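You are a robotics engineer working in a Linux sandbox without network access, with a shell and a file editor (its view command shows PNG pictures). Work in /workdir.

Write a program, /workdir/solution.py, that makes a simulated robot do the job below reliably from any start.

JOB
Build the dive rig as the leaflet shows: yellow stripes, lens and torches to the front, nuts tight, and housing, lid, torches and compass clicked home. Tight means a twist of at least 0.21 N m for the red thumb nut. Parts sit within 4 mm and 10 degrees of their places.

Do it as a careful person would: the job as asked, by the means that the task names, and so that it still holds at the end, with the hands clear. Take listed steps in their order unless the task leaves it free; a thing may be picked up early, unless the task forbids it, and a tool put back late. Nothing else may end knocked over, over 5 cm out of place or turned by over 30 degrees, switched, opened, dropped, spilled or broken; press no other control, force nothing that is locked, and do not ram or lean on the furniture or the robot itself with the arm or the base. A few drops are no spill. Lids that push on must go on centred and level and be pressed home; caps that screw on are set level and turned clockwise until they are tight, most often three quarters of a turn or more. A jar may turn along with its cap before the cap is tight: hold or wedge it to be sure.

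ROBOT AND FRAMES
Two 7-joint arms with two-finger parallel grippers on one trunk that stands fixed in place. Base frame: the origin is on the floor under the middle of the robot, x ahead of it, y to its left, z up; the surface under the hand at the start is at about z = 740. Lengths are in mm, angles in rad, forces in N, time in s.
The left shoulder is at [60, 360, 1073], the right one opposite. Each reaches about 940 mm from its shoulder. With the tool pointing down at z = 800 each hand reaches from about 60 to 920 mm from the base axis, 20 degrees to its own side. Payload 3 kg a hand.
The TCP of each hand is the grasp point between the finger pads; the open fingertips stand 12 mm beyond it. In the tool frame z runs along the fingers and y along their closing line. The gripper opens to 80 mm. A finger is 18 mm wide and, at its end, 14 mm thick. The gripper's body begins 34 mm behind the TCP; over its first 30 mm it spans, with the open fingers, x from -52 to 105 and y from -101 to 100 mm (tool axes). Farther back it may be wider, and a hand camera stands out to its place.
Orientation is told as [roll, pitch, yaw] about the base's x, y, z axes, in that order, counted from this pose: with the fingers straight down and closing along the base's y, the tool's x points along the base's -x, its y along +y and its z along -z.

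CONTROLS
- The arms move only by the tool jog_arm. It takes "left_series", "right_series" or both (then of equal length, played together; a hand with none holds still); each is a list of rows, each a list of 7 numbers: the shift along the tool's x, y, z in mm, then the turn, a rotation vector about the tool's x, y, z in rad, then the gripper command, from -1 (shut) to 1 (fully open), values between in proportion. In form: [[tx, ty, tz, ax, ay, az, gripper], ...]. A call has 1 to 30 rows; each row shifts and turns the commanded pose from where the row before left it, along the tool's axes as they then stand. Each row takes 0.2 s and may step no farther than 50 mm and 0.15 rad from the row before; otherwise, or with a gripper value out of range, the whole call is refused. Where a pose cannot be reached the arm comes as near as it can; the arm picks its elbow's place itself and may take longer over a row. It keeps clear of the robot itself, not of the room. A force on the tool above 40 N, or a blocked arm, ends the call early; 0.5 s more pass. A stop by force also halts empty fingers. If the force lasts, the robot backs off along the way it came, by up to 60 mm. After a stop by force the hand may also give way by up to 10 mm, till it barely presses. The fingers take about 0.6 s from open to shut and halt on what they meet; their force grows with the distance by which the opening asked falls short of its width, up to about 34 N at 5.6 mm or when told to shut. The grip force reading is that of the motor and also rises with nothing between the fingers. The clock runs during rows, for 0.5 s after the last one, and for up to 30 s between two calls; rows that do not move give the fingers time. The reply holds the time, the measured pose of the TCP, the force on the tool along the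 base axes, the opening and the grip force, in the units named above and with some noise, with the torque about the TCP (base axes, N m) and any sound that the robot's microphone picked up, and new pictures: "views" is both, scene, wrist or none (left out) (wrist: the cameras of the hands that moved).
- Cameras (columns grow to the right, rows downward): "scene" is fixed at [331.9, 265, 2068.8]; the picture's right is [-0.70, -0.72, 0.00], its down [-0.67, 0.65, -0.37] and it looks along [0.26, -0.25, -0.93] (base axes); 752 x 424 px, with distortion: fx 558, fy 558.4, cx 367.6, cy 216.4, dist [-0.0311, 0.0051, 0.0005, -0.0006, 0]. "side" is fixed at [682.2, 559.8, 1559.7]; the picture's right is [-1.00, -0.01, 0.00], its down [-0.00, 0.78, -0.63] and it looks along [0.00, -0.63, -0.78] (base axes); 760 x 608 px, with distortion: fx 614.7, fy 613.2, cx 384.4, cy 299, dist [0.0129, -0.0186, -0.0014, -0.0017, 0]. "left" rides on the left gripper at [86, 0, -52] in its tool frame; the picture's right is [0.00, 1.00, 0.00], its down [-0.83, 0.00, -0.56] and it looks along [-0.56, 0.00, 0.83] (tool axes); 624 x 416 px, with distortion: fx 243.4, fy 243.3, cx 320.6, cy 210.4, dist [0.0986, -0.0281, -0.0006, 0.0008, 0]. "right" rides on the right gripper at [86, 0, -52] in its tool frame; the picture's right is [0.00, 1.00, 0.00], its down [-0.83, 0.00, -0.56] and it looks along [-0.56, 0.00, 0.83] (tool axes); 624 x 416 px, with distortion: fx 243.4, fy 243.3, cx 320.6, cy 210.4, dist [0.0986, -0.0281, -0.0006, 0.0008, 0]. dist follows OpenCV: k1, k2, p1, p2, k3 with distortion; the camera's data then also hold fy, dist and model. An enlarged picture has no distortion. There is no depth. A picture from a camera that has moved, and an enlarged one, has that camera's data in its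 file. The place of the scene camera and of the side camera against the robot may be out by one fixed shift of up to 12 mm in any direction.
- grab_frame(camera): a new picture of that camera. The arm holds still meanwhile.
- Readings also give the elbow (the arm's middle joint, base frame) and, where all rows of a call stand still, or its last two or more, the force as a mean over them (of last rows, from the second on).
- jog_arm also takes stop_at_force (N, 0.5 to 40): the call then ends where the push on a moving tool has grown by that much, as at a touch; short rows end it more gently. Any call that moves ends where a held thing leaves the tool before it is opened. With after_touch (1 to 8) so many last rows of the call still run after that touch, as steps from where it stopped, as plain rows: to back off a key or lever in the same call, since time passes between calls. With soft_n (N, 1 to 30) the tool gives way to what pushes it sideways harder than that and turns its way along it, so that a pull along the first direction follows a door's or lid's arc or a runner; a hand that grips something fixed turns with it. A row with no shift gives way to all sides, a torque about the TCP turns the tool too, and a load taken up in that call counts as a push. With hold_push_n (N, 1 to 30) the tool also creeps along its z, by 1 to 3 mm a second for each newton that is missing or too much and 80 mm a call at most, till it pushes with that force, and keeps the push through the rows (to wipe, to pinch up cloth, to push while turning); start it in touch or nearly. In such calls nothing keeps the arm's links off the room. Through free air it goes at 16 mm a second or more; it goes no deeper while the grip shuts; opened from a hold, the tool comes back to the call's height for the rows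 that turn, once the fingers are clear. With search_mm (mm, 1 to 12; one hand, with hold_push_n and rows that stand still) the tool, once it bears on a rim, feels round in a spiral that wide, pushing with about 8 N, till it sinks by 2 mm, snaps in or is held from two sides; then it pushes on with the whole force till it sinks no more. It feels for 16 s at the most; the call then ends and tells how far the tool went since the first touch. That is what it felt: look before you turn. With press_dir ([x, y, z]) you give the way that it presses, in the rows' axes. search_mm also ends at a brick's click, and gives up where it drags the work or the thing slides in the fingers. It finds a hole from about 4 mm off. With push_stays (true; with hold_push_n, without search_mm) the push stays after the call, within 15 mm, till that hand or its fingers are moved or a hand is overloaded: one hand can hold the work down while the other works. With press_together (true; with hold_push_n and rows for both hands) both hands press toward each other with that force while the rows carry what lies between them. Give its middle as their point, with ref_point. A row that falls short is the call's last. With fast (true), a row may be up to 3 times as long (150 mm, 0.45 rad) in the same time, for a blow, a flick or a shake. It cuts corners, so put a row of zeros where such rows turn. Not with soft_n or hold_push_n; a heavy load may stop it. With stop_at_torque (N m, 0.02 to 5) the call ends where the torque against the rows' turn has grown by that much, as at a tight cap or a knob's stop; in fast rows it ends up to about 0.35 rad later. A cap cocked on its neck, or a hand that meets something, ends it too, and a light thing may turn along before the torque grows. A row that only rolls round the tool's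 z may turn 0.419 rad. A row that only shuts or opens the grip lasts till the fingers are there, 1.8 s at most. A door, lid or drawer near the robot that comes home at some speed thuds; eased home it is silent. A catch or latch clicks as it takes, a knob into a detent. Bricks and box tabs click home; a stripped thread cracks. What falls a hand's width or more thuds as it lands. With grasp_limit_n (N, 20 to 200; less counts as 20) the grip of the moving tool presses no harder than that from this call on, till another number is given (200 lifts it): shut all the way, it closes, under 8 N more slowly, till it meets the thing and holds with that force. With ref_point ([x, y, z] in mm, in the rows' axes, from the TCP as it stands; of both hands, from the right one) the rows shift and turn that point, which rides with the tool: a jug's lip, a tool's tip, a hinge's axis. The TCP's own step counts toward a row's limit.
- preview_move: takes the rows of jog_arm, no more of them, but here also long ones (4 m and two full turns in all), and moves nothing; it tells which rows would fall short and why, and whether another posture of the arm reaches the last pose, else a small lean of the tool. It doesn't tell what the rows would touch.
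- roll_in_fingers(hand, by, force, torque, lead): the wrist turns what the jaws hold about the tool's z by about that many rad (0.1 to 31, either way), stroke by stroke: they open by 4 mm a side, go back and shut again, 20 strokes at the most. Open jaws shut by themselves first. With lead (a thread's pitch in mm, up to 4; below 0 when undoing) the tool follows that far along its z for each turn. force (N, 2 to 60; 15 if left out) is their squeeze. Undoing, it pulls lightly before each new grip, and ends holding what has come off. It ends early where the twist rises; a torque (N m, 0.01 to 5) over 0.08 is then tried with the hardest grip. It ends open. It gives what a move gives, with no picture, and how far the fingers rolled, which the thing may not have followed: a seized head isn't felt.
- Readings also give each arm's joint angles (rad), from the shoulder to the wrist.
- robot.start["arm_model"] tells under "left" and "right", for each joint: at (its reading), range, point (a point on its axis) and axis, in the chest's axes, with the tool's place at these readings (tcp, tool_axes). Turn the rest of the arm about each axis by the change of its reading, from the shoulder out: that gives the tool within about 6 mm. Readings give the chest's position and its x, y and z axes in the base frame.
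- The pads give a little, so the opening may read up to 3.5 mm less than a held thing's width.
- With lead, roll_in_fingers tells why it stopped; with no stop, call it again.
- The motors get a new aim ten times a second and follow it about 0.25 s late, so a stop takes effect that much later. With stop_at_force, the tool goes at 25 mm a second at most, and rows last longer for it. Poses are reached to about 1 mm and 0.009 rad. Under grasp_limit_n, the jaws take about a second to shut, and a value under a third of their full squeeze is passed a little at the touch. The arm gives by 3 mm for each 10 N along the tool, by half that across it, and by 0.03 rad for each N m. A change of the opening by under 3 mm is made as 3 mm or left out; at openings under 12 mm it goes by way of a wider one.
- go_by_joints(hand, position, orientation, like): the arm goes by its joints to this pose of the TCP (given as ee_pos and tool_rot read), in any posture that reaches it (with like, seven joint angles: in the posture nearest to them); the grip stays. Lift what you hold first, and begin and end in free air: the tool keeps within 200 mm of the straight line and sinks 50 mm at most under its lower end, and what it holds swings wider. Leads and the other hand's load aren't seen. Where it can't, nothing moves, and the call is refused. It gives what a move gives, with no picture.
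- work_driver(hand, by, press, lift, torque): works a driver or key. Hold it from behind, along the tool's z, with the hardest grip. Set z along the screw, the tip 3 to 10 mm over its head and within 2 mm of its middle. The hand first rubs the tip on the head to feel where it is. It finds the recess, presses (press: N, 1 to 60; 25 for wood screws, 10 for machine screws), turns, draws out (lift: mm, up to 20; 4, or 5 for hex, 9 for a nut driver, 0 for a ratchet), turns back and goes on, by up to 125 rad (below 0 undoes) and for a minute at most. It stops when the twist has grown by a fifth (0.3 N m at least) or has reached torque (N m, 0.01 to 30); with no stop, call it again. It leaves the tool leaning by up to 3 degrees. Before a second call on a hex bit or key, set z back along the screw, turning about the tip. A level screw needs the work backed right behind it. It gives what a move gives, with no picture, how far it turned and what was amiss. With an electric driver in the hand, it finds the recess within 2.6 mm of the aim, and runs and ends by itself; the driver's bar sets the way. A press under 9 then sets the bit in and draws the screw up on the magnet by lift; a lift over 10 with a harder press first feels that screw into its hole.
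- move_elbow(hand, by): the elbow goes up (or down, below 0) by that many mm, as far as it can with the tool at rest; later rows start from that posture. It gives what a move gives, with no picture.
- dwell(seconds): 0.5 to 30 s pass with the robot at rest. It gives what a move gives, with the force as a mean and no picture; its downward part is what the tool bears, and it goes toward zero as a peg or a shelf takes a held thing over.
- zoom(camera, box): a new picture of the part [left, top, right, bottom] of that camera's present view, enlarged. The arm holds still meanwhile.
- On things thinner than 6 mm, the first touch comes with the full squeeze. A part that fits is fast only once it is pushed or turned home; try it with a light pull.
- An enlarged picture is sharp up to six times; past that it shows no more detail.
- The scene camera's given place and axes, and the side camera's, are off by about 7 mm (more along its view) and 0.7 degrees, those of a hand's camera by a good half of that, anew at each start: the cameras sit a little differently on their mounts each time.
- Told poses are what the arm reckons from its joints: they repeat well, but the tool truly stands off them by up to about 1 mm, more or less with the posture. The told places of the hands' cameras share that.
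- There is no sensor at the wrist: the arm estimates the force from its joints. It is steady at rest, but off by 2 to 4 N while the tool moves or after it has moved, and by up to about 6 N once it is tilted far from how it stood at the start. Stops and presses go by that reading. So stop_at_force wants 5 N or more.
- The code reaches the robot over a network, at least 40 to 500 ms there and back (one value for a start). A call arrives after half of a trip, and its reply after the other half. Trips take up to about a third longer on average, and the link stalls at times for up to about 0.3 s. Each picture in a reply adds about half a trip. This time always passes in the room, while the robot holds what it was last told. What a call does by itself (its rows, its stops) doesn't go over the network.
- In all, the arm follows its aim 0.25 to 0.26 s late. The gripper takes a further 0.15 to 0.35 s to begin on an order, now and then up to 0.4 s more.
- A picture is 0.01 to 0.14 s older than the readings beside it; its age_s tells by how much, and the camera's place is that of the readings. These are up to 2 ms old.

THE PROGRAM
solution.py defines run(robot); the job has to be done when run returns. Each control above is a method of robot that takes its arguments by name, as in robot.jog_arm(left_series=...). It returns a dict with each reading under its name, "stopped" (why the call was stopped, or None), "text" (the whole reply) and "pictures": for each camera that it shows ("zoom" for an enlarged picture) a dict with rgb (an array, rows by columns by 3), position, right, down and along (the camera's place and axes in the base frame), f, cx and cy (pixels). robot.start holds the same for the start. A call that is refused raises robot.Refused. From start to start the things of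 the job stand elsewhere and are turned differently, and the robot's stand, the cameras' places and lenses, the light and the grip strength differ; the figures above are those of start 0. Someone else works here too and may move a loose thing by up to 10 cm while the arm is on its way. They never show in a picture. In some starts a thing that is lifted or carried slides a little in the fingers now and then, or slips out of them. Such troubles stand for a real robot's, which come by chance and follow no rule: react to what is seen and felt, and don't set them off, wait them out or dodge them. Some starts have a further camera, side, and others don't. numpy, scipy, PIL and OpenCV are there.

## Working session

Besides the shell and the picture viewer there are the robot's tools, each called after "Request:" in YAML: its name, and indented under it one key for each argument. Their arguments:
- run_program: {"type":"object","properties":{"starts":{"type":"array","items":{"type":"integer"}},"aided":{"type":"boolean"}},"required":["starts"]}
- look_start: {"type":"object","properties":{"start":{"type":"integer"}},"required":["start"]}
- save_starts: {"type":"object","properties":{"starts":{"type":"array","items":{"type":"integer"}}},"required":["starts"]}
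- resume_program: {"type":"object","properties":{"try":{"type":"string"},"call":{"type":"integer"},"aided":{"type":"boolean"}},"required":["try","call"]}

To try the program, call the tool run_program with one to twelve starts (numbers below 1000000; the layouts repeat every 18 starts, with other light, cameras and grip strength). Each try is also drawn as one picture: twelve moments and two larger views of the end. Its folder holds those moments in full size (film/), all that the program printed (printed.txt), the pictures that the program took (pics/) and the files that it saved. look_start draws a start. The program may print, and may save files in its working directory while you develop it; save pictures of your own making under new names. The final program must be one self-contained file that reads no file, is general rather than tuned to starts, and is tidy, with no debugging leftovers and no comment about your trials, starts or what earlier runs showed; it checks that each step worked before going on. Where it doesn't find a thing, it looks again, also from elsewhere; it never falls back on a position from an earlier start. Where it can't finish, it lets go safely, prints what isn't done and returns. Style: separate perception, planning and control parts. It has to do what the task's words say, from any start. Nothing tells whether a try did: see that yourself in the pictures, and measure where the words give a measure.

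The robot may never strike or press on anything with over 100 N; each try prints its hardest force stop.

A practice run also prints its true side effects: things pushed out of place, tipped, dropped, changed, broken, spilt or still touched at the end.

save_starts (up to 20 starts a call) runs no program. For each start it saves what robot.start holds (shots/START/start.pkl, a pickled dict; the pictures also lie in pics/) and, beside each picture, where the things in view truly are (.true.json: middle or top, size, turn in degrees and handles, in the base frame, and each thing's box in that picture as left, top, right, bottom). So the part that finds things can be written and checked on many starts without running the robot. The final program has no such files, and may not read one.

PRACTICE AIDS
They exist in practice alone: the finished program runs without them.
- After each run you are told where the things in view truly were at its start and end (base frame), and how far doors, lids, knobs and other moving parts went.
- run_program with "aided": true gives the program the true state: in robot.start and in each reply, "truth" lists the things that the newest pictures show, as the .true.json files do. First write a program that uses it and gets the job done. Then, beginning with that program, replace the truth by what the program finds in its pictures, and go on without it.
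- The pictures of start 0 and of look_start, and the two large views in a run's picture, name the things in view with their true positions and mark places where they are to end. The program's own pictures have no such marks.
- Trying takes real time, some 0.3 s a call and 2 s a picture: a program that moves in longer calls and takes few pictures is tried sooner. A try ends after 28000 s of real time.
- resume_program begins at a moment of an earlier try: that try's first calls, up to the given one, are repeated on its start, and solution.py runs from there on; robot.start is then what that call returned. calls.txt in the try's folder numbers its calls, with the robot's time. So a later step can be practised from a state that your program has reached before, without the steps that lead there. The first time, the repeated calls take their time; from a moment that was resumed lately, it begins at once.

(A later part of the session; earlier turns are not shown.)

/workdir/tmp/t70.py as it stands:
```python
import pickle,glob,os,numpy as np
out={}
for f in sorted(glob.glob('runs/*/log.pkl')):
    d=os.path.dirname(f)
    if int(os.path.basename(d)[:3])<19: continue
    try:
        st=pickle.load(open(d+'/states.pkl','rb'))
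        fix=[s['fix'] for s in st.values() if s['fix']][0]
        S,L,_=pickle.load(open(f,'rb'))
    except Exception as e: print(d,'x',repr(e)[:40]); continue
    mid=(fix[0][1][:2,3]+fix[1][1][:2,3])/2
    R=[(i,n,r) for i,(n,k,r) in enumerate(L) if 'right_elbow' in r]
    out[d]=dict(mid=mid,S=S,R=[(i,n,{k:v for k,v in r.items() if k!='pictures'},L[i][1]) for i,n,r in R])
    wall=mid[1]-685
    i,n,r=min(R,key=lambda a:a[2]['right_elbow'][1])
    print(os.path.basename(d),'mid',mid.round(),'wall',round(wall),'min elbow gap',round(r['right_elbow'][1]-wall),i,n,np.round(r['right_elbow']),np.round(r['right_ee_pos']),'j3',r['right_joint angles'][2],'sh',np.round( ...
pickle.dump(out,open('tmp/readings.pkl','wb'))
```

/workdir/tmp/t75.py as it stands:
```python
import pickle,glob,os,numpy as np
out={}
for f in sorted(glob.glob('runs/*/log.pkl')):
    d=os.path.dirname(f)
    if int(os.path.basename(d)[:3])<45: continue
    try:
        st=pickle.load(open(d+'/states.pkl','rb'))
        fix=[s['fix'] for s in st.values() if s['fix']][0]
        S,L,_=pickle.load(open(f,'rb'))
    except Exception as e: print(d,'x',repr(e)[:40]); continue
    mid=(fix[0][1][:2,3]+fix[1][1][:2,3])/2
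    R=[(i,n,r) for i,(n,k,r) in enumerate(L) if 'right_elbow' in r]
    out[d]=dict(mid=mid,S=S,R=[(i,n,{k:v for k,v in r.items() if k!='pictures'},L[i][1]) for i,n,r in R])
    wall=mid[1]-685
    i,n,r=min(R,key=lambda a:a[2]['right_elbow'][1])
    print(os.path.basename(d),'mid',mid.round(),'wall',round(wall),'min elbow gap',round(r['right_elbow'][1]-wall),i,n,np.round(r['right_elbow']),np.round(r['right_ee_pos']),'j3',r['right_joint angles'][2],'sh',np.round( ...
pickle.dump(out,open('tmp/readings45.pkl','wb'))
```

Request:
run_program:
  starts: [103,102,106,107,108,109,112,118,119,120,121,113]

```text
start 103: the program ran to its end; ended at 1386 s after 722 calls; force stops 0; side effects: none; picture: runs/045_start103/film.png
truly, at the start (base frame, mm): blue rig base middle [685.0, 10.0, 805.0], turned -1.0 degrees; steel trim weight middle [830.0, 362.0, 750.0], turned 44.0 degrees; black hand grip middle [686.0, 300.0, 786.0], turned 95.0 degrees; steel trim weight middle [648.0, 176.0, 746.0], turned 123.0 degrees; black hand grip middle [717.0, 241.0, 786.0], turned 121.0 degrees; white rig camera middle [685.0, 385.0, 766.0], turned -90.0 degrees; orange slide filter middle [635.0, 273.0, 766.0], turned -90.0 degrees; blue top bar middle [723.0, -307.0, 771.0], turned 0.0 degrees; yellow float middle [843.0, -79.0, 762.0], turned 82.0 degrees; yellow float middle [735.0, -145.0, 766.0], turned 55.0 degrees; open-top rig housing middle [748.0, 385.0, 763.0], turned -90.0 degrees; teal housing lid middle [623.0, 385.0, 752.0], turned -90.0 degrees; red thumb nut middle [673.0, -157.0, 752.0], turned -90.0 degrees; red thumb nut middle [673.0, -225.0, 752.0], turned -90.0 degrees; black dive torch middle [819.0, -163.0, 779.0], turned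 -90.0 degrees; black dive torch middle [819.0, -231.0, 779.0], turned -90.0 degrees
truly, at the end (base frame, mm): blue rig base middle [468.0, 2.0, 805.0], turned -91.0 degrees; steel trim weight middle [467.0, -90.0, 758.0], turned 178.0 degrees; black hand grip middle [470.0, 94.0, 806.0], turned 94.0 degrees; steel trim weight middle [471.0, 93.0, 758.0], turned 63.0 degrees; black hand grip middle [466.0, -90.0, 806.0], turned -61.0 degrees; white rig camera middle [472.0, 2.0, 778.0], turned -93.0 degrees; orange slide filter middle [449.0, 2.0, 785.0], turned -91.0 degrees; blue top bar middle [469.0, 2.0, 865.0], turned -91.0 degrees; yellow float middle [468.0, -43.0, 878.0], turned -129.0 degrees; yellow float middle [470.0, 48.0, 878.0], turned 56.0 degrees; open-top rig housing middle [468.0, 2.0, 771.0], turned -91.0 degrees; teal housing lid middle [472.0, 2.0, 798.0], turned -91.0 degrees; red thumb nut middle [467.0, -90.0, 864.0], turned -139.0 degrees; red thumb nut middle [470.0, 94.0, 864.0], turned -80.0 degrees; black dive torch middle [466.0, -132.0, 879.0], turned -91.0 degrees; black dive torch middle [471.0, 136.0, 879.0], turned -91.0 degrees
Trying again: the left arm did not get through (stopped in row 22 (left hand): the held thing left the tool; the commanded pose is now the measured one).
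Trying again: the camera did not come up with the hand.
not done []
calls 722 t 1385.5 cpu 159

start 102: the program ran to its end; ended at 1456 s after 705 calls; force stops 0; side effects: none; picture: runs/045_start102/film.png
truly, at the start (base frame, mm): blue rig base middle [715.0, 86.0, 805.0], turned -89.0 degrees; steel trim weight middle [603.0, 245.0, 746.0], turned 23.0 degrees; black hand grip middle [829.0, 449.0, 786.0], turned -90.0 degrees; steel trim weight middle [749.0, 345.0, 750.0], turned -23.0 degrees; black hand grip middle [821.0, 371.0, 786.0], turned -3.0 degrees; white rig camera middle [833.0, 316.0, 766.0], turned -174.0 degrees; orange slide filter middle [636.0, 332.0, 766.0], turned -90.0 degrees; blue top bar middle [723.0, -257.0, 771.0], turned 0.0 degrees; yellow float middle [741.0, -107.0, 766.0], turned -90.0 degrees; yellow float middle [741.0, -175.0, 766.0], turned -90.0 degrees; open-top rig housing middle [750.0, 444.0, 763.0], turned -90.0 degrees; teal housing lid middle [625.0, 445.0, 752.0], turned -90.0 degrees; red thumb nut middle [665.0, -101.0, 752.0], turned -75.0 degrees; red thumb nut middle [673.0, -175.0, 752.0], turned -90.0 degrees; black dive torch middle [819.0, -113.0, 779.0], turned -90.0 degrees; black dive torch middle [819.0, -181.0, 779.0], turned -90.0 degrees
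truly, at the end (base frame, mm): blue rig base middle [472.0, 0.0, 805.0], turned -91.0 degrees; steel trim weight middle [474.0, 92.0, 758.0], turned -52.0 degrees; black hand grip middle [470.0, -91.0, 806.0], turned -91.0 degrees; steel trim weight middle [470.0, -92.0, 758.0], turned 142.0 degrees; black hand grip middle [473.0, 92.0, 806.0], turned 177.0 degrees; white rig camera middle [476.0, 1.0, 778.0], turned -90.0 degrees; orange slide filter middle [453.0, 0.0, 785.0], turned -91.0 degrees; blue top bar middle [472.0, 1.0, 865.0], turned -91.0 degrees; yellow float middle [473.0, 48.0, 878.0], turned -46.0 degrees; yellow float middle [471.0, -45.0, 878.0], turned -91.0 degrees; open-top rig housing middle [471.0, 0.0, 771.0], turned -91.0 degrees; teal housing lid middle [476.0, 0.0, 798.0], turned -91.0 degrees; red thumb nut middle [471.0, -92.0, 864.0], turned 127.0 degrees; red thumb nut middle [473.0, 92.0, 864.0], turned -145.0 degrees; black dive torch middle [470.0, -133.0, 879.0], turned -91.0 degrees; black dive torch middle [474.0, 135.0, 879.0], turned -91.0 degrees
Trying again: the left arm did not get through (stopped in row 8 (left hand): the held thing left the tool; the commanded pose is now the measured one).
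not done []
calls 705 t 1455.6 cpu 152

start 106: the program ran to its end; ended at 1397 s after 768 calls; force stops 0; side effects: none; picture: runs/045_start106/film.png
truly, at the start (base frame, mm): blue rig base middle [632.0, -27.0, 805.0], turned 133.0 degrees; steel trim weight middle [617.0, 144.0, 746.0], turned 69.0 degrees; black hand grip middle [717.0, 241.0, 786.0], turned 111.0 degrees; steel trim weight middle [645.0, 243.0, 750.0], turned -73.0 degrees; black hand grip middle [760.0, 321.0, 786.0], turned 143.0 degrees; white rig camera middle [635.0, 335.0, 766.0], turned -90.0 degrees; orange slide filter middle [585.0, 223.0, 766.0], turned -90.0 degrees; blue top bar middle [785.0, -372.0, 769.0], turned -174.0 degrees; yellow float middle [691.0, -207.0, 766.0], turned -90.0 degrees; yellow float middle [699.0, -293.0, 766.0], turned 112.0 degrees; open-top rig housing middle [698.0, 335.0, 763.0], turned -90.0 degrees; teal housing lid middle [573.0, 335.0, 752.0], turned -90.0 degrees; red thumb nut middle [623.0, -207.0, 752.0], turned -90.0 degrees; red thumb nut middle [623.0, -275.0, 752.0], turned -90.0 degrees; black dive torch middle [769.0, -213.0, 779.0], turned -90.0 degrees; black dive torch middle [769.0, -281.0, 779.0], turned -90.0 degrees
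truly, at the end (base frame, mm): blue rig base middle [420.0, 2.0, 805.0], turned -91.0 degrees; steel trim weight middle [420.0, 94.0, 758.0], turned 158.0 degrees; black hand grip middle [421.0, 94.0, 806.0], turned 110.0 degrees; steel trim weight middle [419.0, -90.0, 758.0], turned 72.0 degrees; black hand grip middle [420.0, -90.0, 806.0], turned 144.0 degrees; white rig camera middle [423.0, 4.0, 778.0], turned -90.0 degrees; orange slide filter middle [400.0, 2.0, 785.0], turned -90.0 degrees; blue top bar middle [420.0, 2.0, 865.0], turned -91.0 degrees; yellow float middle [420.0, 48.0, 878.0], turned -90.0 degrees; yellow float middle [420.0, -44.0, 878.0], turned 111.0 degrees; open-top rig housing middle [419.0, 2.0, 771.0], turned -90.0 degrees; teal housing lid middle [424.0, 2.0, 798.0], turned -91.0 degrees; red thumb nut middle [419.0, -90.0, 864.0], turned -139.0 degrees; red thumb nut middle [421.0, 94.0, 864.0], turned -75.0 degrees; black dive torch middle [422.0, 136.0, 879.0], turned -90.0 degrees; black dive torch middle [419.0, -132.0, 879.0], turned -92.0 degrees
Trying again: the right arm did not get through (stopped in row 1 (right hand): the held thing left the tool; the commanded pose is now the measured one).
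not done []
calls 768 t 1396.7 cpu 181

start 107: the program ran to its end; ended at 1176 s after 672 calls; force stops 0; side effects: none; picture: runs/045_start107/film.png
truly, at the start (base frame, mm): blue rig base middle [617.0, -99.0, 805.0], turned 152.0 degrees; steel trim weight middle [588.0, 40.0, 746.0], turned -75.0 degrees; black hand grip middle [777.0, 241.0, 786.0], turned -90.0 degrees; steel trim weight middle [785.0, 25.0, 746.0], turned -178.0 degrees; black hand grip middle [699.0, 159.0, 786.0], turned -127.0 degrees; white rig camera middle [633.0, 195.0, 766.0], turned -79.0 degrees; orange slide filter middle [585.0, 123.0, 766.0], turned -90.0 degrees; blue top bar middle [673.0, -457.0, 771.0], turned 0.0 degrees; yellow float middle [607.0, -235.0, 762.0], turned -52.0 degrees; yellow float middle [684.0, -354.0, 766.0], turned -142.0 degrees; open-top rig housing middle [698.0, 235.0, 763.0], turned -90.0 degrees; teal housing lid middle [573.0, 235.0, 752.0], turned -90.0 degrees; red thumb nut middle [623.0, -307.0, 752.0], turned -90.0 degrees; red thumb nut middle [623.0, -375.0, 752.0], turned -90.0 degrees; black dive torch middle [769.0, -313.0, 779.0], turned -90.0 degrees; black dive torch middle [769.0, -381.0, 779.0], turned -90.0 degrees
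truly, at the end (base frame, mm): blue rig base middle [421.0, 1.0, 805.0], turned -91.0 degrees; steel trim weight middle [422.0, 93.0, 758.0], turned 15.0 degrees; black hand grip middle [421.0, -92.0, 806.0], turned -90.0 degrees; steel trim weight middle [421.0, -91.0, 758.0], turned -118.0 degrees; black hand grip middle [422.0, 92.0, 806.0], turned -128.0 degrees; white rig camera middle [424.0, -1.0, 778.0], turned -91.0 degrees; orange slide filter middle [402.0, 1.0, 785.0], turned -91.0 degrees; blue top bar middle [422.0, 0.0, 865.0], turned -91.0 degrees; yellow float middle [421.0, -45.0, 878.0], turned -53.0 degrees; yellow float middle [423.0, 46.0, 878.0], turned -144.0 degrees; open-top rig housing middle [420.0, 1.0, 771.0], turned -91.0 degrees; teal housing lid middle [425.0, 1.0, 798.0], turned 90.0 degrees; red thumb nut middle [420.0, -91.0, 864.0], turned 127.0 degrees; red thumb nut middle [422.0, 93.0, 864.0], turned -139.0 degrees; black dive torch middle [421.0, -134.0, 879.0], turned -90.0 degrees; black dive torch middle [423.0, 134.0, 879.0], turned -91.0 degrees
not done []
calls 672 t 1176.3 cpu 153

start 108: the program ran to its end; ended at 1270 s after 744 calls; force stops 0; side effects: none; picture: runs/045_start108/film.png
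truly, at the start (base frame, mm): blue rig base middle [729.0, -49.0, 805.0], turned 3.0 degrees; steel trim weight middle [824.0, 75.0, 746.0], turned 3.0 degrees; black hand grip middle [826.0, 260.0, 786.0], turned -135.0 degrees; steel trim weight middle [737.0, 151.0, 750.0], turned -2.0 degrees; black hand grip middle [811.0, 202.0, 786.0], turned -42.0 degrees; white rig camera middle [685.0, 285.0, 766.0], turned -90.0 degrees; orange slide filter middle [635.0, 173.0, 766.0], turned -90.0 degrees; blue top bar middle [723.0, -407.0, 771.0], turned 0.0 degrees; yellow float middle [603.0, -195.0, 762.0], turned 79.0 degrees; yellow float middle [754.0, -348.0, 766.0], turned -122.0 degrees; open-top rig housing middle [748.0, 285.0, 763.0], turned -90.0 degrees; teal housing lid middle [634.0, 274.0, 752.0], turned 89.0 degrees; red thumb nut middle [673.0, -257.0, 752.0], turned -90.0 degrees; red thumb nut middle [673.0, -325.0, 752.0], turned -90.0 degrees; black dive torch middle [819.0, -263.0, 779.0], turned -90.0 degrees; black dive torch middle [819.0, -331.0, 779.0], turned -90.0 degrees
truly, at the end (base frame, mm): blue rig base middle [469.0, 2.0, 805.0], turned -91.0 degrees; steel trim weight middle [468.0, -90.0, 758.0], turned 46.0 degrees; black hand grip middle [468.0, -91.0, 806.0], turned -166.0 degrees; steel trim weight middle [470.0, 93.0, 758.0], turned 88.0 degrees; black hand grip middle [471.0, 94.0, 806.0], turned -38.0 degrees; white rig camera middle [474.0, 3.0, 778.0], turned -91.0 degrees; orange slide filter middle [450.0, 2.0, 785.0], turned -91.0 degrees; blue top bar middle [470.0, 2.0, 865.0], turned -91.0 degrees; yellow float middle [469.0, -44.0, 878.0], turned 78.0 degrees; yellow float middle [471.0, 48.0, 878.0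], turned -122.0 degrees; open-top rig housing middle [468.0, 2.0, 771.0], turned -91.0 degrees; teal housing lid middle [473.0, 2.0, 798.0], turned 89.0 degrees; red thumb nut middle [468.0, -90.0, 864.0], turned 137.0 degrees; red thumb nut middle [470.0, 94.0, 864.0], turned -115.0 degrees; black dive torch middle [467.0, -132.0, 879.0], turned -91.0 degrees; black dive torch middle [472.0, 136.0, 879.0], turned -91.0 degrees
Trying again: the torch did not come up with the hand.
not done []
calls 744 t 1270.1 cpu 196

start 109: the program ran to its end; ended at 1421 s after 721 calls; force stops 0; side effects: none; picture: runs/045_start109/film.png
truly, at the start (base frame, mm): blue rig base middle [728.0, 23.0, 805.0], turned -179.0 degrees; steel trim weight middle [810.0, 121.0, 746.0], turned -112.0 degrees; black hand grip middle [846.0, 308.0, 786.0], turned -148.0 degrees; steel trim weight middle [631.0, 123.0, 746.0], turned 47.0 degrees; black hand grip middle [709.0, 161.0, 782.0], turned -122.0 degrees; white rig camera middle [866.0, 118.0, 762.0], turned 92.0 degrees; orange slide filter middle [635.0, 234.0, 766.0], turned -92.0 degrees; blue top bar middle [723.0, -357.0, 771.0], turned 0.0 degrees; yellow float middle [686.0, -145.0, 762.0], turned 51.0 degrees; yellow float middle [741.0, -275.0, 766.0], turned -90.0 degrees; open-top rig housing middle [752.0, 342.0, 763.0], turned -92.0 degrees; teal housing lid middle [627.0, 346.0, 752.0], turned -92.0 degrees; red thumb nut middle [673.0, -207.0, 752.0], turned -90.0 degrees; red thumb nut middle [673.0, -275.0, 752.0], turned -90.0 degrees; black dive torch middle [819.0, -213.0, 779.0], turned -90.0 degrees; black dive torch middle [819.0, -281.0, 779.0], turned -90.0 degrees
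truly, at the end (base frame, mm): blue rig base middle [473.0, 1.0, 805.0], turned -90.0 degrees; steel trim weight middle [473.0, -91.0, 758.0], turned 113.0 degrees; black hand grip middle [474.0, -92.0, 806.0], turned 32.0 degrees; steel trim weight middle [473.0, 92.0, 758.0], turned -13.0 degrees; black hand grip middle [473.0, 92.0, 806.0], turned -122.0 degrees; white rig camera middle [477.0, 0.0, 778.0], turned -88.0 degrees; orange slide filter middle [453.0, 1.0, 785.0], turned -89.0 degrees; blue top bar middle [474.0, 1.0, 865.0], turned -90.0 degrees; yellow float middle [474.0, -45.0, 878.0], turned 51.0 degrees; yellow float middle [474.0, 47.0, 878.0], turned -90.0 degrees; open-top rig housing middle [472.0, 1.0, 771.0], turned -90.0 degrees; teal housing lid middle [477.0, 1.0, 798.0], turned -90.0 degrees; red thumb nut middle [473.0, -91.0, 864.0], turned -154.0 degrees; red thumb nut middle [473.0, 93.0, 864.0], turned -174.0 degrees; black dive torch middle [474.0, 135.0, 879.0], turned -90.0 degrees; black dive torch middle [474.0, -133.0, 879.0], turned -90.0 degrees
not done []
calls 721 t 1421.0 cpu 146

start 112: the program ran to its end; ended at 1297 s after 765 calls; force stops 0; side effects: none; picture: runs/045_start112/film.png
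truly, at the start (base frame, mm): blue rig base middle [625.0, -5.0, 805.0], turned 51.0 degrees; steel trim weight middle [771.0, 222.0, 750.0], turned -92.0 degrees; black hand grip middle [760.0, 343.0, 786.0], turned 22.0 degrees; steel trim weight middle [705.0, 225.0, 750.0], turned -92.0 degrees; black hand grip middle [649.0, 232.0, 786.0], turned 35.0 degrees; white rig camera middle [763.0, 133.0, 762.0], turned -93.0 degrees; orange slide filter middle [583.0, 233.0, 766.0], turned -92.0 degrees; blue top bar middle [626.0, -407.0, 767.0], turned -1.0 degrees; yellow float middle [798.0, -137.0, 762.0], turned -136.0 degrees; yellow float middle [686.0, -250.0, 766.0], turned -171.0 degrees; open-top rig housing middle [700.0, 341.0, 763.0], turned -92.0 degrees; teal housing lid middle [575.0, 345.0, 752.0], turned -92.0 degrees; red thumb nut middle [623.0, -205.0, 752.0], turned 14.0 degrees; red thumb nut middle [622.0, -283.0, 752.0], turned -88.0 degrees; black dive torch middle [766.0, -216.0, 779.0], turned -88.0 degrees; black dive torch middle [768.0, -284.0, 779.0], turned -88.0 degrees
truly, at the end (base frame, mm): blue rig base middle [419.0, 2.0, 805.0], turned -90.0 degrees; steel trim weight middle [419.0, -91.0, 758.0], turned 43.0 degrees; black hand grip middle [420.0, 94.0, 806.0], turned -93.0 degrees; steel trim weight middle [420.0, 94.0, 758.0], turned 43.0 degrees; black hand grip middle [419.0, -90.0, 806.0], turned -85.0 degrees; white rig camera middle [423.0, 3.0, 778.0], turned -89.0 degrees; orange slide filter middle [400.0, 1.0, 785.0], turned -91.0 degrees; blue top bar middle [419.0, 1.0, 865.0], turned -91.0 degrees; yellow float middle [420.0, -45.0, 878.0], turned -168.0 degrees; yellow float middle [420.0, 48.0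, 878.0], turned -171.0 degrees; open-top rig housing middle [419.0, 2.0, 771.0], turned -91.0 degrees; teal housing lid middle [423.0, 1.0, 798.0], turned -91.0 degrees; red thumb nut middle [419.0, -90.0, 864.0], turned -64.0 degrees; red thumb nut middle [420.0, 94.0, 864.0], turned -77.0 degrees; black dive torch middle [421.0, 135.0, 879.0], turned -91.0 degrees; black dive torch middle [418.0, -133.0, 879.0], turned -91.0 degrees
Trying again: the left arm did not get through (stopped in row 9 (left hand): the held thing left the tool; the commanded pose is now the measured one).
Trying again: the right arm did not get through (stopped in row 9 (right hand): the held thing left the tool; the commanded pose is now the measured one).
not done []
calls 765 t 1297.1 cpu 161

start 118: the program ran to its end; ended at 1222 s after 686 calls; force stops 0; side effects: none; picture: runs/045_start118/film.png
truly, at the start (base frame, mm): blue rig base middle [673.0, -14.0, 805.0], turned -175.0 degrees; steel trim weight middle [647.0, 216.0, 750.0], turned 83.0 degrees; black hand grip middle [766.0, 146.0, 782.0], turned -94.0 degrees; steel trim weight middle [725.0, 239.0, 750.0], turned -7.0 degrees; black hand grip middle [777.0, 285.0, 786.0], turned -90.0 degrees; white rig camera middle [635.0, 335.0, 766.0], turned -90.0 degrees; orange slide filter middle [585.0, 223.0, 766.0], turned -90.0 degrees; blue top bar middle [673.0, -357.0, 771.0], turned 0.0 degrees; yellow float middle [782.0, -134.0, 762.0], turned 9.0 degrees; yellow float middle [571.0, -122.0, 762.0], turned 77.0 degrees; open-top rig housing middle [698.0, 335.0, 763.0], turned -90.0 degrees; teal housing lid middle [573.0, 335.0, 752.0], turned -90.0 degrees; red thumb nut middle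 [623.0, -207.0, 752.0], turned -90.0 degrees; red thumb nut middle [623.0, -275.0, 752.0], turned -90.0 degrees; black dive torch middle [769.0, -213.0, 779.0], turned -90.0 degrees; black dive torch middle [769.0, -281.0, 779.0], turned -90.0 degrees
truly, at the end (base frame, mm): blue rig base middle [419.0, -1.0, 805.0], turned -90.0 degrees; steel trim weight middle [419.0, 91.0, 758.0], turned 83.0 degrees; black hand grip middle [419.0, 91.0, 806.0], turned -94.0 degrees; steel trim weight middle [418.0, -93.0, 758.0], turned 99.0 degrees; black hand grip middle [419.0, -92.0, 806.0], turned 97.0 degrees; white rig camera middle [423.0, -1.0, 778.0], turned -90.0 degrees; orange slide filter middle [400.0, -1.0, 785.0], turned -90.0 degrees; blue top bar middle [419.0, -2.0, 865.0], turned -90.0 degrees; yellow float middle [419.0, -47.0, 878.0], turned 69.0 degrees; yellow float middle [419.0, 44.0, 878.0], turned -103.0 degrees; open-top rig housing middle [418.0, -1.0, 771.0], turned -90.0 degrees; teal housing lid middle [423.0, -1.0, 798.0], turned -90.0 degrees; red thumb nut middle [419.0, -93.0, 864.0], turned 141.0 degrees; red thumb nut middle [419.0, 91.0, 864.0], turned -132.0 degrees; black dive torch middle [419.0, -136.0, 879.0], turned -90.0 degrees; black dive torch middle [420.0, 132.0, 879.0], turned -90.0 degrees
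Trying again: the left arm did not get through (stopped in row 10 (left hand): the held thing left the tool; the commanded pose is now the measured one).
not done []
calls 686 t 1221.8 cpu 120

start 119: the program ran to its end; ended at 1259 s after 675 calls; force stops 0; side effects: none; picture: runs/045_start119/film.png
truly, at the start (base frame, mm): blue rig base middle [784.0, -72.0, 805.0], turned -19.0 degrees; steel trim weight middle [775.0, 84.0, 746.0], turned -36.0 degrees; black hand grip middle [693.0, 104.0, 782.0], turned -125.0 degrees; steel trim weight middle [816.0, 178.0, 750.0], turned 131.0 degrees; black hand grip middle [877.0, 235.0, 786.0], turned -90.0 degrees; white rig camera middle [724.0, 233.0, 766.0], turned -98.0 degrees; orange slide filter middle [685.0, 173.0, 766.0], turned -90.0 degrees; blue top bar middle [806.0, -423.0, 771.0], turned 12.0 degrees; yellow float middle [755.0, -199.0, 762.0], turned -93.0 degrees; yellow float middle [801.0, -317.0, 766.0], turned -57.0 degrees; open-top rig housing middle [798.0, 285.0, 763.0], turned -90.0 degrees; teal housing lid middle [673.0, 285.0, 752.0], turned -90.0 degrees; red thumb nut middle [740.0, -254.0, 752.0], turned 109.0 degrees; red thumb nut middle [723.0, -325.0, 752.0], turned -90.0 degrees; black dive torch middle [869.0, -263.0, 779.0], turned -90.0 degrees; black dive torch middle [869.0, -331.0, 779.0], turned -90.0 degrees
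truly, at the end (base frame, mm): blue rig base middle [519.0, 1.0, 805.0], turned -90.0 degrees; steel trim weight middle [520.0, 93.0, 758.0], turned 24.0 degrees; black hand grip middle [520.0, 93.0, 806.0], turned -126.0 degrees; steel trim weight middle [519.0, -91.0, 758.0], turned 85.0 degrees; black hand grip middle [519.0, -91.0, 806.0], turned -89.0 degrees; white rig camera middle [523.0, 2.0, 778.0], turned -89.0 degrees; orange slide filter middle [500.0, 1.0, 785.0], turned -89.0 degrees; blue top bar middle [520.0, 1.0, 865.0], turned -90.0 degrees; yellow float middle [520.0, -45.0, 878.0], turned -94.0 degrees; yellow float middle [520.0, 47.0, 878.0], turned -57.0 degrees; open-top rig housing middle [519.0, 1.0, 771.0], turned -90.0 degrees; teal housing lid middle [523.0, 1.0, 798.0], turned -90.0 degrees; red thumb nut middle [519.0, -91.0, 864.0], turned 175.0 degrees; red thumb nut middle [520.0, 93.0, 864.0], turned -117.0 degrees; black dive torch middle [520.0, 135.0, 879.0], turned -90.0 degrees; black dive torch middle [519.0, -133.0, 879.0], turned -90.0 degrees
Trying again: the right arm did not get through (stopped in row 1 (right hand): the held thing left the tool; the commanded pose is now the measured one).
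not done []
calls 675 t 1258.4 cpu 113

start 120: the program ran to its end; ended at 1343 s after 671 calls; force stops 0; side effects: none; picture: runs/045_start120/film.png
truly, at the start (base frame, mm): blue rig base middle [715.0, 86.0, 805.0], turned -89.0 degrees; steel trim weight middle [603.0, 245.0, 746.0], turned 23.0 degrees; black hand grip middle [829.0, 449.0, 786.0], turned -90.0 degrees; steel trim weight middle [749.0, 345.0, 750.0], turned -23.0 degrees; black hand grip middle [821.0, 371.0, 786.0], turned -3.0 degrees; white rig camera middle [833.0, 316.0, 766.0], turned -174.0 degrees; orange slide filter middle [636.0, 332.0, 766.0], turned -90.0 degrees; blue top bar middle [723.0, -257.0, 771.0], turned 0.0 degrees; yellow float middle [741.0, -107.0, 766.0], turned -90.0 degrees; yellow float middle [741.0, -175.0, 766.0], turned -90.0 degrees; open-top rig housing middle [750.0, 444.0, 763.0], turned -90.0 degrees; teal housing lid middle [625.0, 445.0, 752.0], turned -90.0 degrees; red thumb nut middle [665.0, -101.0, 752.0], turned -75.0 degrees; red thumb nut middle [673.0, -175.0, 752.0], turned -90.0 degrees; black dive torch middle [819.0, -113.0, 779.0], turned -90.0 degrees; black dive torch middle [819.0, -181.0, 779.0], turned -90.0 degrees
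truly, at the end (base frame, mm): blue rig base middle [474.0, 2.0, 805.0], turned -91.0 degrees; steel trim weight middle [474.0, -90.0, 758.0], turned -53.0 degrees; black hand grip middle [473.0, -91.0, 806.0], turned 89.0 degrees; steel trim weight middle [475.0, 94.0, 758.0], turned -9.0 degrees; black hand grip middle [475.0, 94.0, 806.0], turned -3.0 degrees; white rig camera middle [478.0, 3.0, 778.0], turned -92.0 degrees; orange slide filter middle [454.0, 2.0, 785.0], turned -91.0 degrees; blue top bar middle [474.0, 2.0, 865.0], turned -91.0 degrees; yellow float middle [475.0, 47.0, 878.0], turned -45.0 degrees; yellow float middle [474.0, -44.0, 878.0], turned -91.0 degrees; open-top rig housing middle [473.0, 2.0, 771.0], turned -91.0 degrees; teal housing lid middle [478.0, 2.0, 798.0], turned -91.0 degrees; red thumb nut middle [475.0, 94.0, 864.0], turned 127.0 degrees; red thumb nut middle [473.0, -90.0, 864.0], turned -3.0 degrees; black dive torch middle [473.0, -132.0, 879.0], turned -91.0 degrees; black dive torch middle [476.0, 136.0, 879.0], turned -90.0 degrees
not done []
calls 671 t 1342.7 cpu 143

start 121: the program ran to its end; ended at 1038 s after 645 calls; force stops 0; side effects: none; picture: runs/045_start121/film.png
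truly, at the start (base frame, mm): blue rig base middle [685.0, 10.0, 805.0], turned -1.0 degrees; steel trim weight middle [830.0, 362.0, 750.0], turned 44.0 degrees; black hand grip middle [686.0, 300.0, 786.0], turned 95.0 degrees; steel trim weight middle [648.0, 176.0, 746.0], turned 123.0 degrees; black hand grip middle [717.0, 241.0, 786.0], turned 121.0 degrees; white rig camera middle [685.0, 385.0, 766.0], turned -90.0 degrees; orange slide filter middle [635.0, 273.0, 766.0], turned -90.0 degrees; blue top bar middle [723.0, -307.0, 771.0], turned 0.0 degrees; yellow float middle [843.0, -80.0, 762.0], turned 82.0 degrees; yellow float middle [735.0, -145.0, 766.0], turned 55.0 degrees; open-top rig housing middle [748.0, 385.0, 763.0], turned -90.0 degrees; teal housing lid middle [623.0, 385.0, 752.0], turned -90.0 degrees; red thumb nut middle [673.0, -157.0, 752.0], turned -90.0 degrees; red thumb nut middle [673.0, -225.0, 752.0], turned -90.0 degrees; black dive torch middle [819.0, -163.0, 779.0], turned -90.0 degrees; black dive torch middle [819.0, -231.0, 779.0], turned -90.0 degrees
truly, at the end (base frame, mm): blue rig base middle [472.0, 2.0, 805.0], turned -90.0 degrees; steel trim weight middle [472.0, -89.0, 758.0], turned 179.0 degrees; black hand grip middle [472.0, -90.0, 806.0], turned -85.0 degrees; steel trim weight middle [473.0, 94.0, 758.0], turned 63.0 degrees; black hand grip middle [473.0, 95.0, 806.0], turned 120.0 degrees; white rig camera middle [475.0, 2.0, 778.0], turned -90.0 degrees; orange slide filter middle [452.0, 3.0, 785.0], turned -90.0 degrees; blue top bar middle [472.0, 2.0, 865.0], turned -90.0 degrees; yellow float middle [472.0, -43.0, 878.0], turned 51.0 degrees; yellow float middle [472.0, 48.0, 878.0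], turned 55.0 degrees; open-top rig housing middle [471.0, 2.0, 771.0], turned -90.0 degrees; teal housing lid middle [476.0, 2.0, 798.0], turned -90.0 degrees; red thumb nut middle [472.0, -90.0, 864.0], turned -142.0 degrees; red thumb nut middle [473.0, 94.0, 864.0], turned -170.0 degrees; black dive torch middle [471.0, -132.0, 879.0], turned -90.0 degrees; black dive torch middle [473.0, 136.0, 879.0], turned -90.0 degrees
not done []
calls 645 t 1037.8 cpu 112

start 113: the program ran to its end; ended at 1218 s after 704 calls; force stops 0; side effects: none; picture: runs/045_start113/film.png
truly, at the start (base frame, mm): blue rig base middle [694.0, 55.0, 805.0], turned -20.0 degrees; steel trim weight middle [834.0, 271.0, 750.0], turned -90.0 degrees; black hand grip middle [760.0, 275.0, 786.0], turned -54.0 degrees; steel trim weight middle [841.0, 190.0, 746.0], turned 56.0 degrees; black hand grip middle [640.0, 174.0, 782.0], turned -70.0 degrees; white rig camera middle [696.0, 387.0, 766.0], turned -90.0 degrees; orange slide filter middle [646.0, 275.0, 766.0], turned -90.0 degrees; blue top bar middle [727.0, -313.0, 771.0], turned 3.0 degrees; yellow float middle [624.0, -72.0, 762.0], turned -63.0 degrees; yellow float middle [727.0, -190.0, 766.0], turned -110.0 degrees; open-top rig housing middle [759.0, 387.0, 763.0], turned -90.0 degrees; teal housing lid middle [634.0, 387.0, 752.0], turned -90.0 degrees; red thumb nut middle [670.0, -166.0, 752.0], turned -87.0 degrees; red thumb nut middle [673.0, -234.0, 752.0], turned -87.0 degrees; black dive torch middle [816.0, -165.0, 779.0], turned -87.0 degrees; black dive torch middle [819.0, -233.0, 779.0], turned -87.0 degrees
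truly, at the end (base frame, mm): blue rig base middle [481.0, 1.0, 805.0], turned -90.0 degrees; steel trim weight middle [482.0, 93.0, 758.0], turned -135.0 degrees; black hand grip middle [482.0, -91.0, 806.0], turned -54.0 degrees; steel trim weight middle [481.0, -91.0, 758.0], turned 115.0 degrees; black hand grip middle [482.0, 94.0, 806.0], turned -70.0 degrees; white rig camera middle [485.0, 2.0, 778.0], turned -90.0 degrees; orange slide filter middle [461.0, 1.0, 785.0], turned -90.0 degrees; blue top bar middle [482.0, 1.0, 865.0], turned -90.0 degrees; yellow float middle [481.0, 48.0, 878.0], turned -63.0 degrees; yellow float middle [482.0, -45.0, 878.0], turned -110.0 degrees; open-top rig housing middle [480.0, 1.0, 771.0], turned -90.0 degrees; teal housing lid middle [485.0, 1.0, 798.0], turned -90.0 degrees; red thumb nut middle [481.0, -91.0, 864.0], turned -13.0 degrees; red thumb nut middle [481.0, 93.0, 864.0], turned -111.0 degrees; black dive torch middle [482.0, -133.0, 879.0], turned -90.0 degrees; black dive torch middle [482.0, 135.0, 879.0], turned -90.0 degrees
not done []
calls 704 t 1217.5 cpu 101
```

```bash
cd /workdir; sed -e 's/<19: continue/<45: continue/' -e "s#tmp/readings.pkl#tmp/readings45.pkl#" tmp/t70.py > tmp/t75.py && python3 tmp/t75.py; grep "leant\|blocked" runs/045*/trace.txt | cut -c1-260 | head
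```

```text
045_start102 mid [721. 103.] wall -582 min elbow gap 205 0 jog_arm [ -23. -377. 1388.] [ 439. -364. 1061.] j3 -0.106 sh [  60. -360.    0.] 
045_start103 mid [721.  50.] wall -635 min elbow gap 261 0 jog_arm [ -15. -374. 1391.] [ 445. -368. 1058.] j3 -0.094 sh [  60. -360.    0.] 
045_start106 mid [670.  -1.] wall -686 min elbow gap 256 296 go_by_joints [ 349. -430. 1208.] [ 761. -543.  970.] j3 -0.012 sh [  60. -360.    0.] 
045_start107 mid [ 672. -103.] wall -788 min elbow gap 382 274 jog_arm [ 323. -405. 1262.] [ 674. -457.  767.] j3 0.016 sh [  60. -360.    0.] 
045_start108 mid [721. -52.] wall -737 min elbow gap 344 294 jog_arm [ 338. -393. 1242.] [ 717. -406.  769.] j3 0.068 sh [  60. -360.    0.] 
045_start109 mid [721.   1.] wall -684 min elbow gap 293 582 jog_arm [ 283. -391. 1310.] [ 615. -222.  834.] j3 0.574 sh [  60. -360.    0.] 
045_start112 mid [670.  -0.] wall -685 min elbow gap 278 305 jog_arm [ 306. -407. 1283.] [ 625. -406.  765.] j3 0.101 sh [  60. -360.    0.] 
045_start113 mid [726.  47.] wall -638 min elbow gap 268 27 jog_arm [ -11. -370. 1392.] [ 445. -365. 1062.] j3 -0.07 sh [  60. -360.    0.] 
045_start118 mid [670.  -0.] wall -685 min elbow gap 254 47 jog_arm [  51. -431. 1392.] [ 420. -233.  964.] j3 -0.539 sh [  60. -360.    0.] 
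045_start119 mid [770. -51.] wall -736 min elbow gap 330 237 jog_arm [ 368. -406. 1171.] [ 807. -422.  790.] j3 0.148 sh [  60. -360.    0.] 
045_start120 mid [722. 103.] wall -582 min elbow gap 209 0 jog_arm [  16. -373. 1396.] [ 466. -335. 1042.] j3 -0.077 sh [  60. -360.    0.] 
045_start121 mid [722.  49.] wall -636 min elbow gap 264 642 jog_arm [ 107. -372. 1396.] [ 464. -171.  964.] j3 -0.602 sh [  60. -360.    0.] 
```

```bash
cd /workdir && grep "by joints" runs/04[45]*/trace.txt | grep -v "\[ *420\. *-\?400\. *1060\.\] False" | cut -c1-200; echo; grep -h "by joints" runs/045*/trace.txt | cut -d' ' -f4- | awk '{print}' | cut -c1-70 | sort | head -70; grep -n "by joints" -B6 -A8 runs/045_start106/trace.txt | sed -n '/\[29[0-9]\]/p' | cut -c1-200
```

```text
runs/045_start106/trace.txt:[283] by joints right [ 453. -271. 1001.] [  82.9 -388.9 1396.9] [ 453. -283. 1000.] False
runs/045_start106/trace.txt:[296] by joints right [ 731. -522.  971.] [ 323. -409. 1260.] [ 761. -543.  970.] False
runs/045_start106/trace.txt:[299] by joints right [ 749. -545.  970.] [ 339.1 -429.1 1227.9] [ 650. -561.  970.] False

left [ 439.  282. 1022.] [   4.   372.1 1395.1] [ 420.  400. 1060.] Fa
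left [ 442.  363. 1062.] [ -14.   366.9 1391. ] [ 420.  400. 1060.] Fa
left [ 443.  363. 1062.] [ -13.9  364.  1391. ] [ 420.  400. 1060.] Fa
left [ 443.  364. 1063.] [ -14.1  369.9 1390.9] [ 420.  400. 1060.] Fa
left [ 444.  364. 1061.] [ -13.1  364.9 1391.1] [ 420.  400. 1060.] Fa
left [ 444.  364. 1062.] [ -11.   365.9 1392.1] [ 420.  400. 1060.] Fa
left [ 444.  364. 1063.] [ -12.1  368.9 1390.9] [ 420.  400. 1060.] Fa
left [ 445.  365. 1062.] [ -10.   368.  1392.3] [ 420.  400. 1060.] Fa
left [ 466.  328. 1064.] [  16.9  372.1 1397. ] [ 420.  400. 1060.] Fa
left [ 468.  328. 1064.] [  18.9  372.1 1396.9] [ 420.  400. 1060.] Fa
left [ 468.  328. 1065.] [  19.9  377.  1397. ] [ 420.  400. 1060.] Fa
left [ 468.  328. 1065.] [  20.   373.  1397.1] [ 420.  400. 1060.] Fa
left [ 468.  328. 1066.] [  19.1  373.1 1397.2] [ 420.  400. 1060.] Fa
left [ 474.  280. 1042.] [  45.8  368.  1399. ] [ 420.  400. 1060.] Fa
left [419. 114. 968.] [ 102.2  378.  1396. ] [ 420.  400. 1060.] False
left [420. 154. 971.] [  84.1  397.  1397. ] [ 420.  400. 1060.] False
left [420. 154. 982.] [  68.9  386.1 1398. ] [ 420.  400. 1060.] False
left [421. 155. 975.] [  73.3  383.  1399. ] [ 420.  400. 1060.] False
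left [440. 195. 985.] [  65.   386.8 1397.8] [ 420.  400. 1060.] False
left [442. 196. 985.] [  62.9  380.9 1399.1] [ 420.  400. 1060.] False
left [445. 155. 973.] [  93.   373.9 1398.1] [ 420.  400. 1060.] False
left [446. 154. 974.] [  99.  386. 1396.] [ 420.  400. 1060.] False
left [446. 195. 985.] [  65.9  379.1 1399.2] [ 420.  400. 1060.] False
left [447. 155. 972.] [  89.1  359.8 1397.9] [ 420.  400. 1060.] False
left [448. 154. 974.] [  92.2  369.1 1398. ] [ 420.  400. 1060.] False
left [460. 196. 984.] [  71.9  360.9 1399. ] [ 420.  400. 1060.] False
right [ 419. -211.  981.] [  40.  -393.1 1396.9] [ 420. -400. 1060.] F
right [ 419. -362. 1043.] [ -38.1 -361.2 1384.3] [ 420. -400. 1060.] F
right [ 420. -233.  964.] [  51.1 -431.1 1392. ] [ 420. -400. 1060.] F
right [ 421. -172.  966.] [  79.9 -403.  1396.1] [ 420. -400. 1060.] F
right [ 421. -282.  996.] [  -2.  -355.9 1394. ] [ 420. -400. 1060.] F
right [ 422. -233.  964.] [  39.  -386.8 1398. ] [ 420. -400. 1060.] F
right [ 424. -388. 1055.] [ -35.9 -361.9 1385. ] [ 420. -400. 1060.] F
right [ 427. -388. 1060.] [ -33.  -360.  1385.9] [ 420. -400. 1060.] F
right [ 428. -388. 1059.] [ -32.9 -359.  1386.1] [ 420. -400. 1060.] F
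right [ 430. -388. 1062.] [ -30.  -360.1 1386.9] [ 420. -400. 1060.] F
right [ 433. -359. 1055.] [ -27.  -373.9 1387. ] [ 420. -400. 1060.] F
right [ 434. -324. 1029.] [ -13.  -372.  1390.9] [ 420. -400. 1060.] F
right [ 439. -364. 1061.] [ -23. -377. 1388.] [ 420. -400. 1060.] Fals
right [ 443. -364. 1062.] [ -12.9 -370.  1391.2] [ 420. -400. 1060.] F
right [ 444. -224.  964.] [  69.8 -372.1 1399.1] [ 420. -400. 1060.] F
right [ 444. -363. 1063.] [ -13.1 -368.9 1391.2] [ 420. -400. 1060.] F
right [ 444. -364. 1062.] [ -12.1 -369.9 1391.8] [ 420. -400. 1060.] F
right [ 445. -365. 1062.] [ -11.  -369.8 1392.1] [ 420. -400. 1060.] F
right [ 445. -368. 1058.] [ -15.2 -374.  1391. ] [ 420. -400. 1060.] F
right [ 450. -283.  996.] [  31.9 -366.  1398.1] [ 420. -400. 1060.] F
right [ 451. -201.  996.] [  57.2 -369.  1399. ] [ 420. -400. 1060.] F
right [ 453. -271. 1001.] [  82.9 -388.9 1396.9] [ 453. -283. 1000.] F
right [ 464. -171.  964.] [ 107.1 -372.  1396.1] [ 420. -400. 1060.] F
right [ 466. -335. 1042.] [  16.  -373.1 1396. ] [ 420. -400. 1060.] F
right [ 467. -131. 1060.] [  21.  -257.  1379.9] [ 420. -400. 1060.] F
right [ 489. -210.  980.] [ 101.  -370.9 1397. ] [ 420. -400. 1060.] F
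right [ 731. -522.  971.] [ 323. -409. 1260.] [ 761. -543.  970.] Fals
right [ 749. -545.  970.] [ 339.1 -429.1 1227.9] [ 650. -561.  970.] F
243-[293] suspect compass black [ 750. -352.  755.] #382 e0.32 c0.06 n107 in1.0 x=-0.088,0.2,-1.48,0.079,0.078,0.011 @769.7,-357.1,779.8 y-176.2 l1.80
244-[293] suspect compass black [ 767. -308.  755.] #384 e0.17 c0.53 n164 in1.0 x=1.87,0.087,-0.047,-0.009,0.076,0.005 @763.3,-299.5,742.4 y-177.5 l0.28
245-[293] suspect compass black [ 766. -280.  755.] #385 e0.41 c0.10 n175 in1.0 x=-0.87,-0.94,0.41,-0.1,-0.079,0.009 @763.8,-278.8,760.8 y-107.5 l1.34
246-[293] suspect compass black [ 784. -242.  755.] #387 e0.27 c0.55 n163 in1.0 x=0.33,0.26,-1.99,0.089,-0.14,0 @782.2,-226.2,761.7 y-35.8 l1.62
247-[293] suspect compass black [ 823. -342.  755.] #393 e0.32 c0.14 n196 in1.0 x=-0.29,-0.11,-2.18,-0.15,0.022,-0.013 @834.1,-346.8,789.5 y7.6 l1.91
248-[293] suspect compass any [ 812. -244.  755.] #395 e0.34 c0.00 n172 in1.0 x=-0.065,-0.2,-0.5,0.002,0.029,-0.002 @791.2,-228.6,771.1 y9.0 l1.13
249:[296] by joints right [ 731. -522.  971.] [ 323. -409. 1260.] [ 761. -543.  970.] False
250:[299] by joints right [ 749. -545.  970.] [ 339.1 -429.1 1227.9] [ 650. -561.  970.] False
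```

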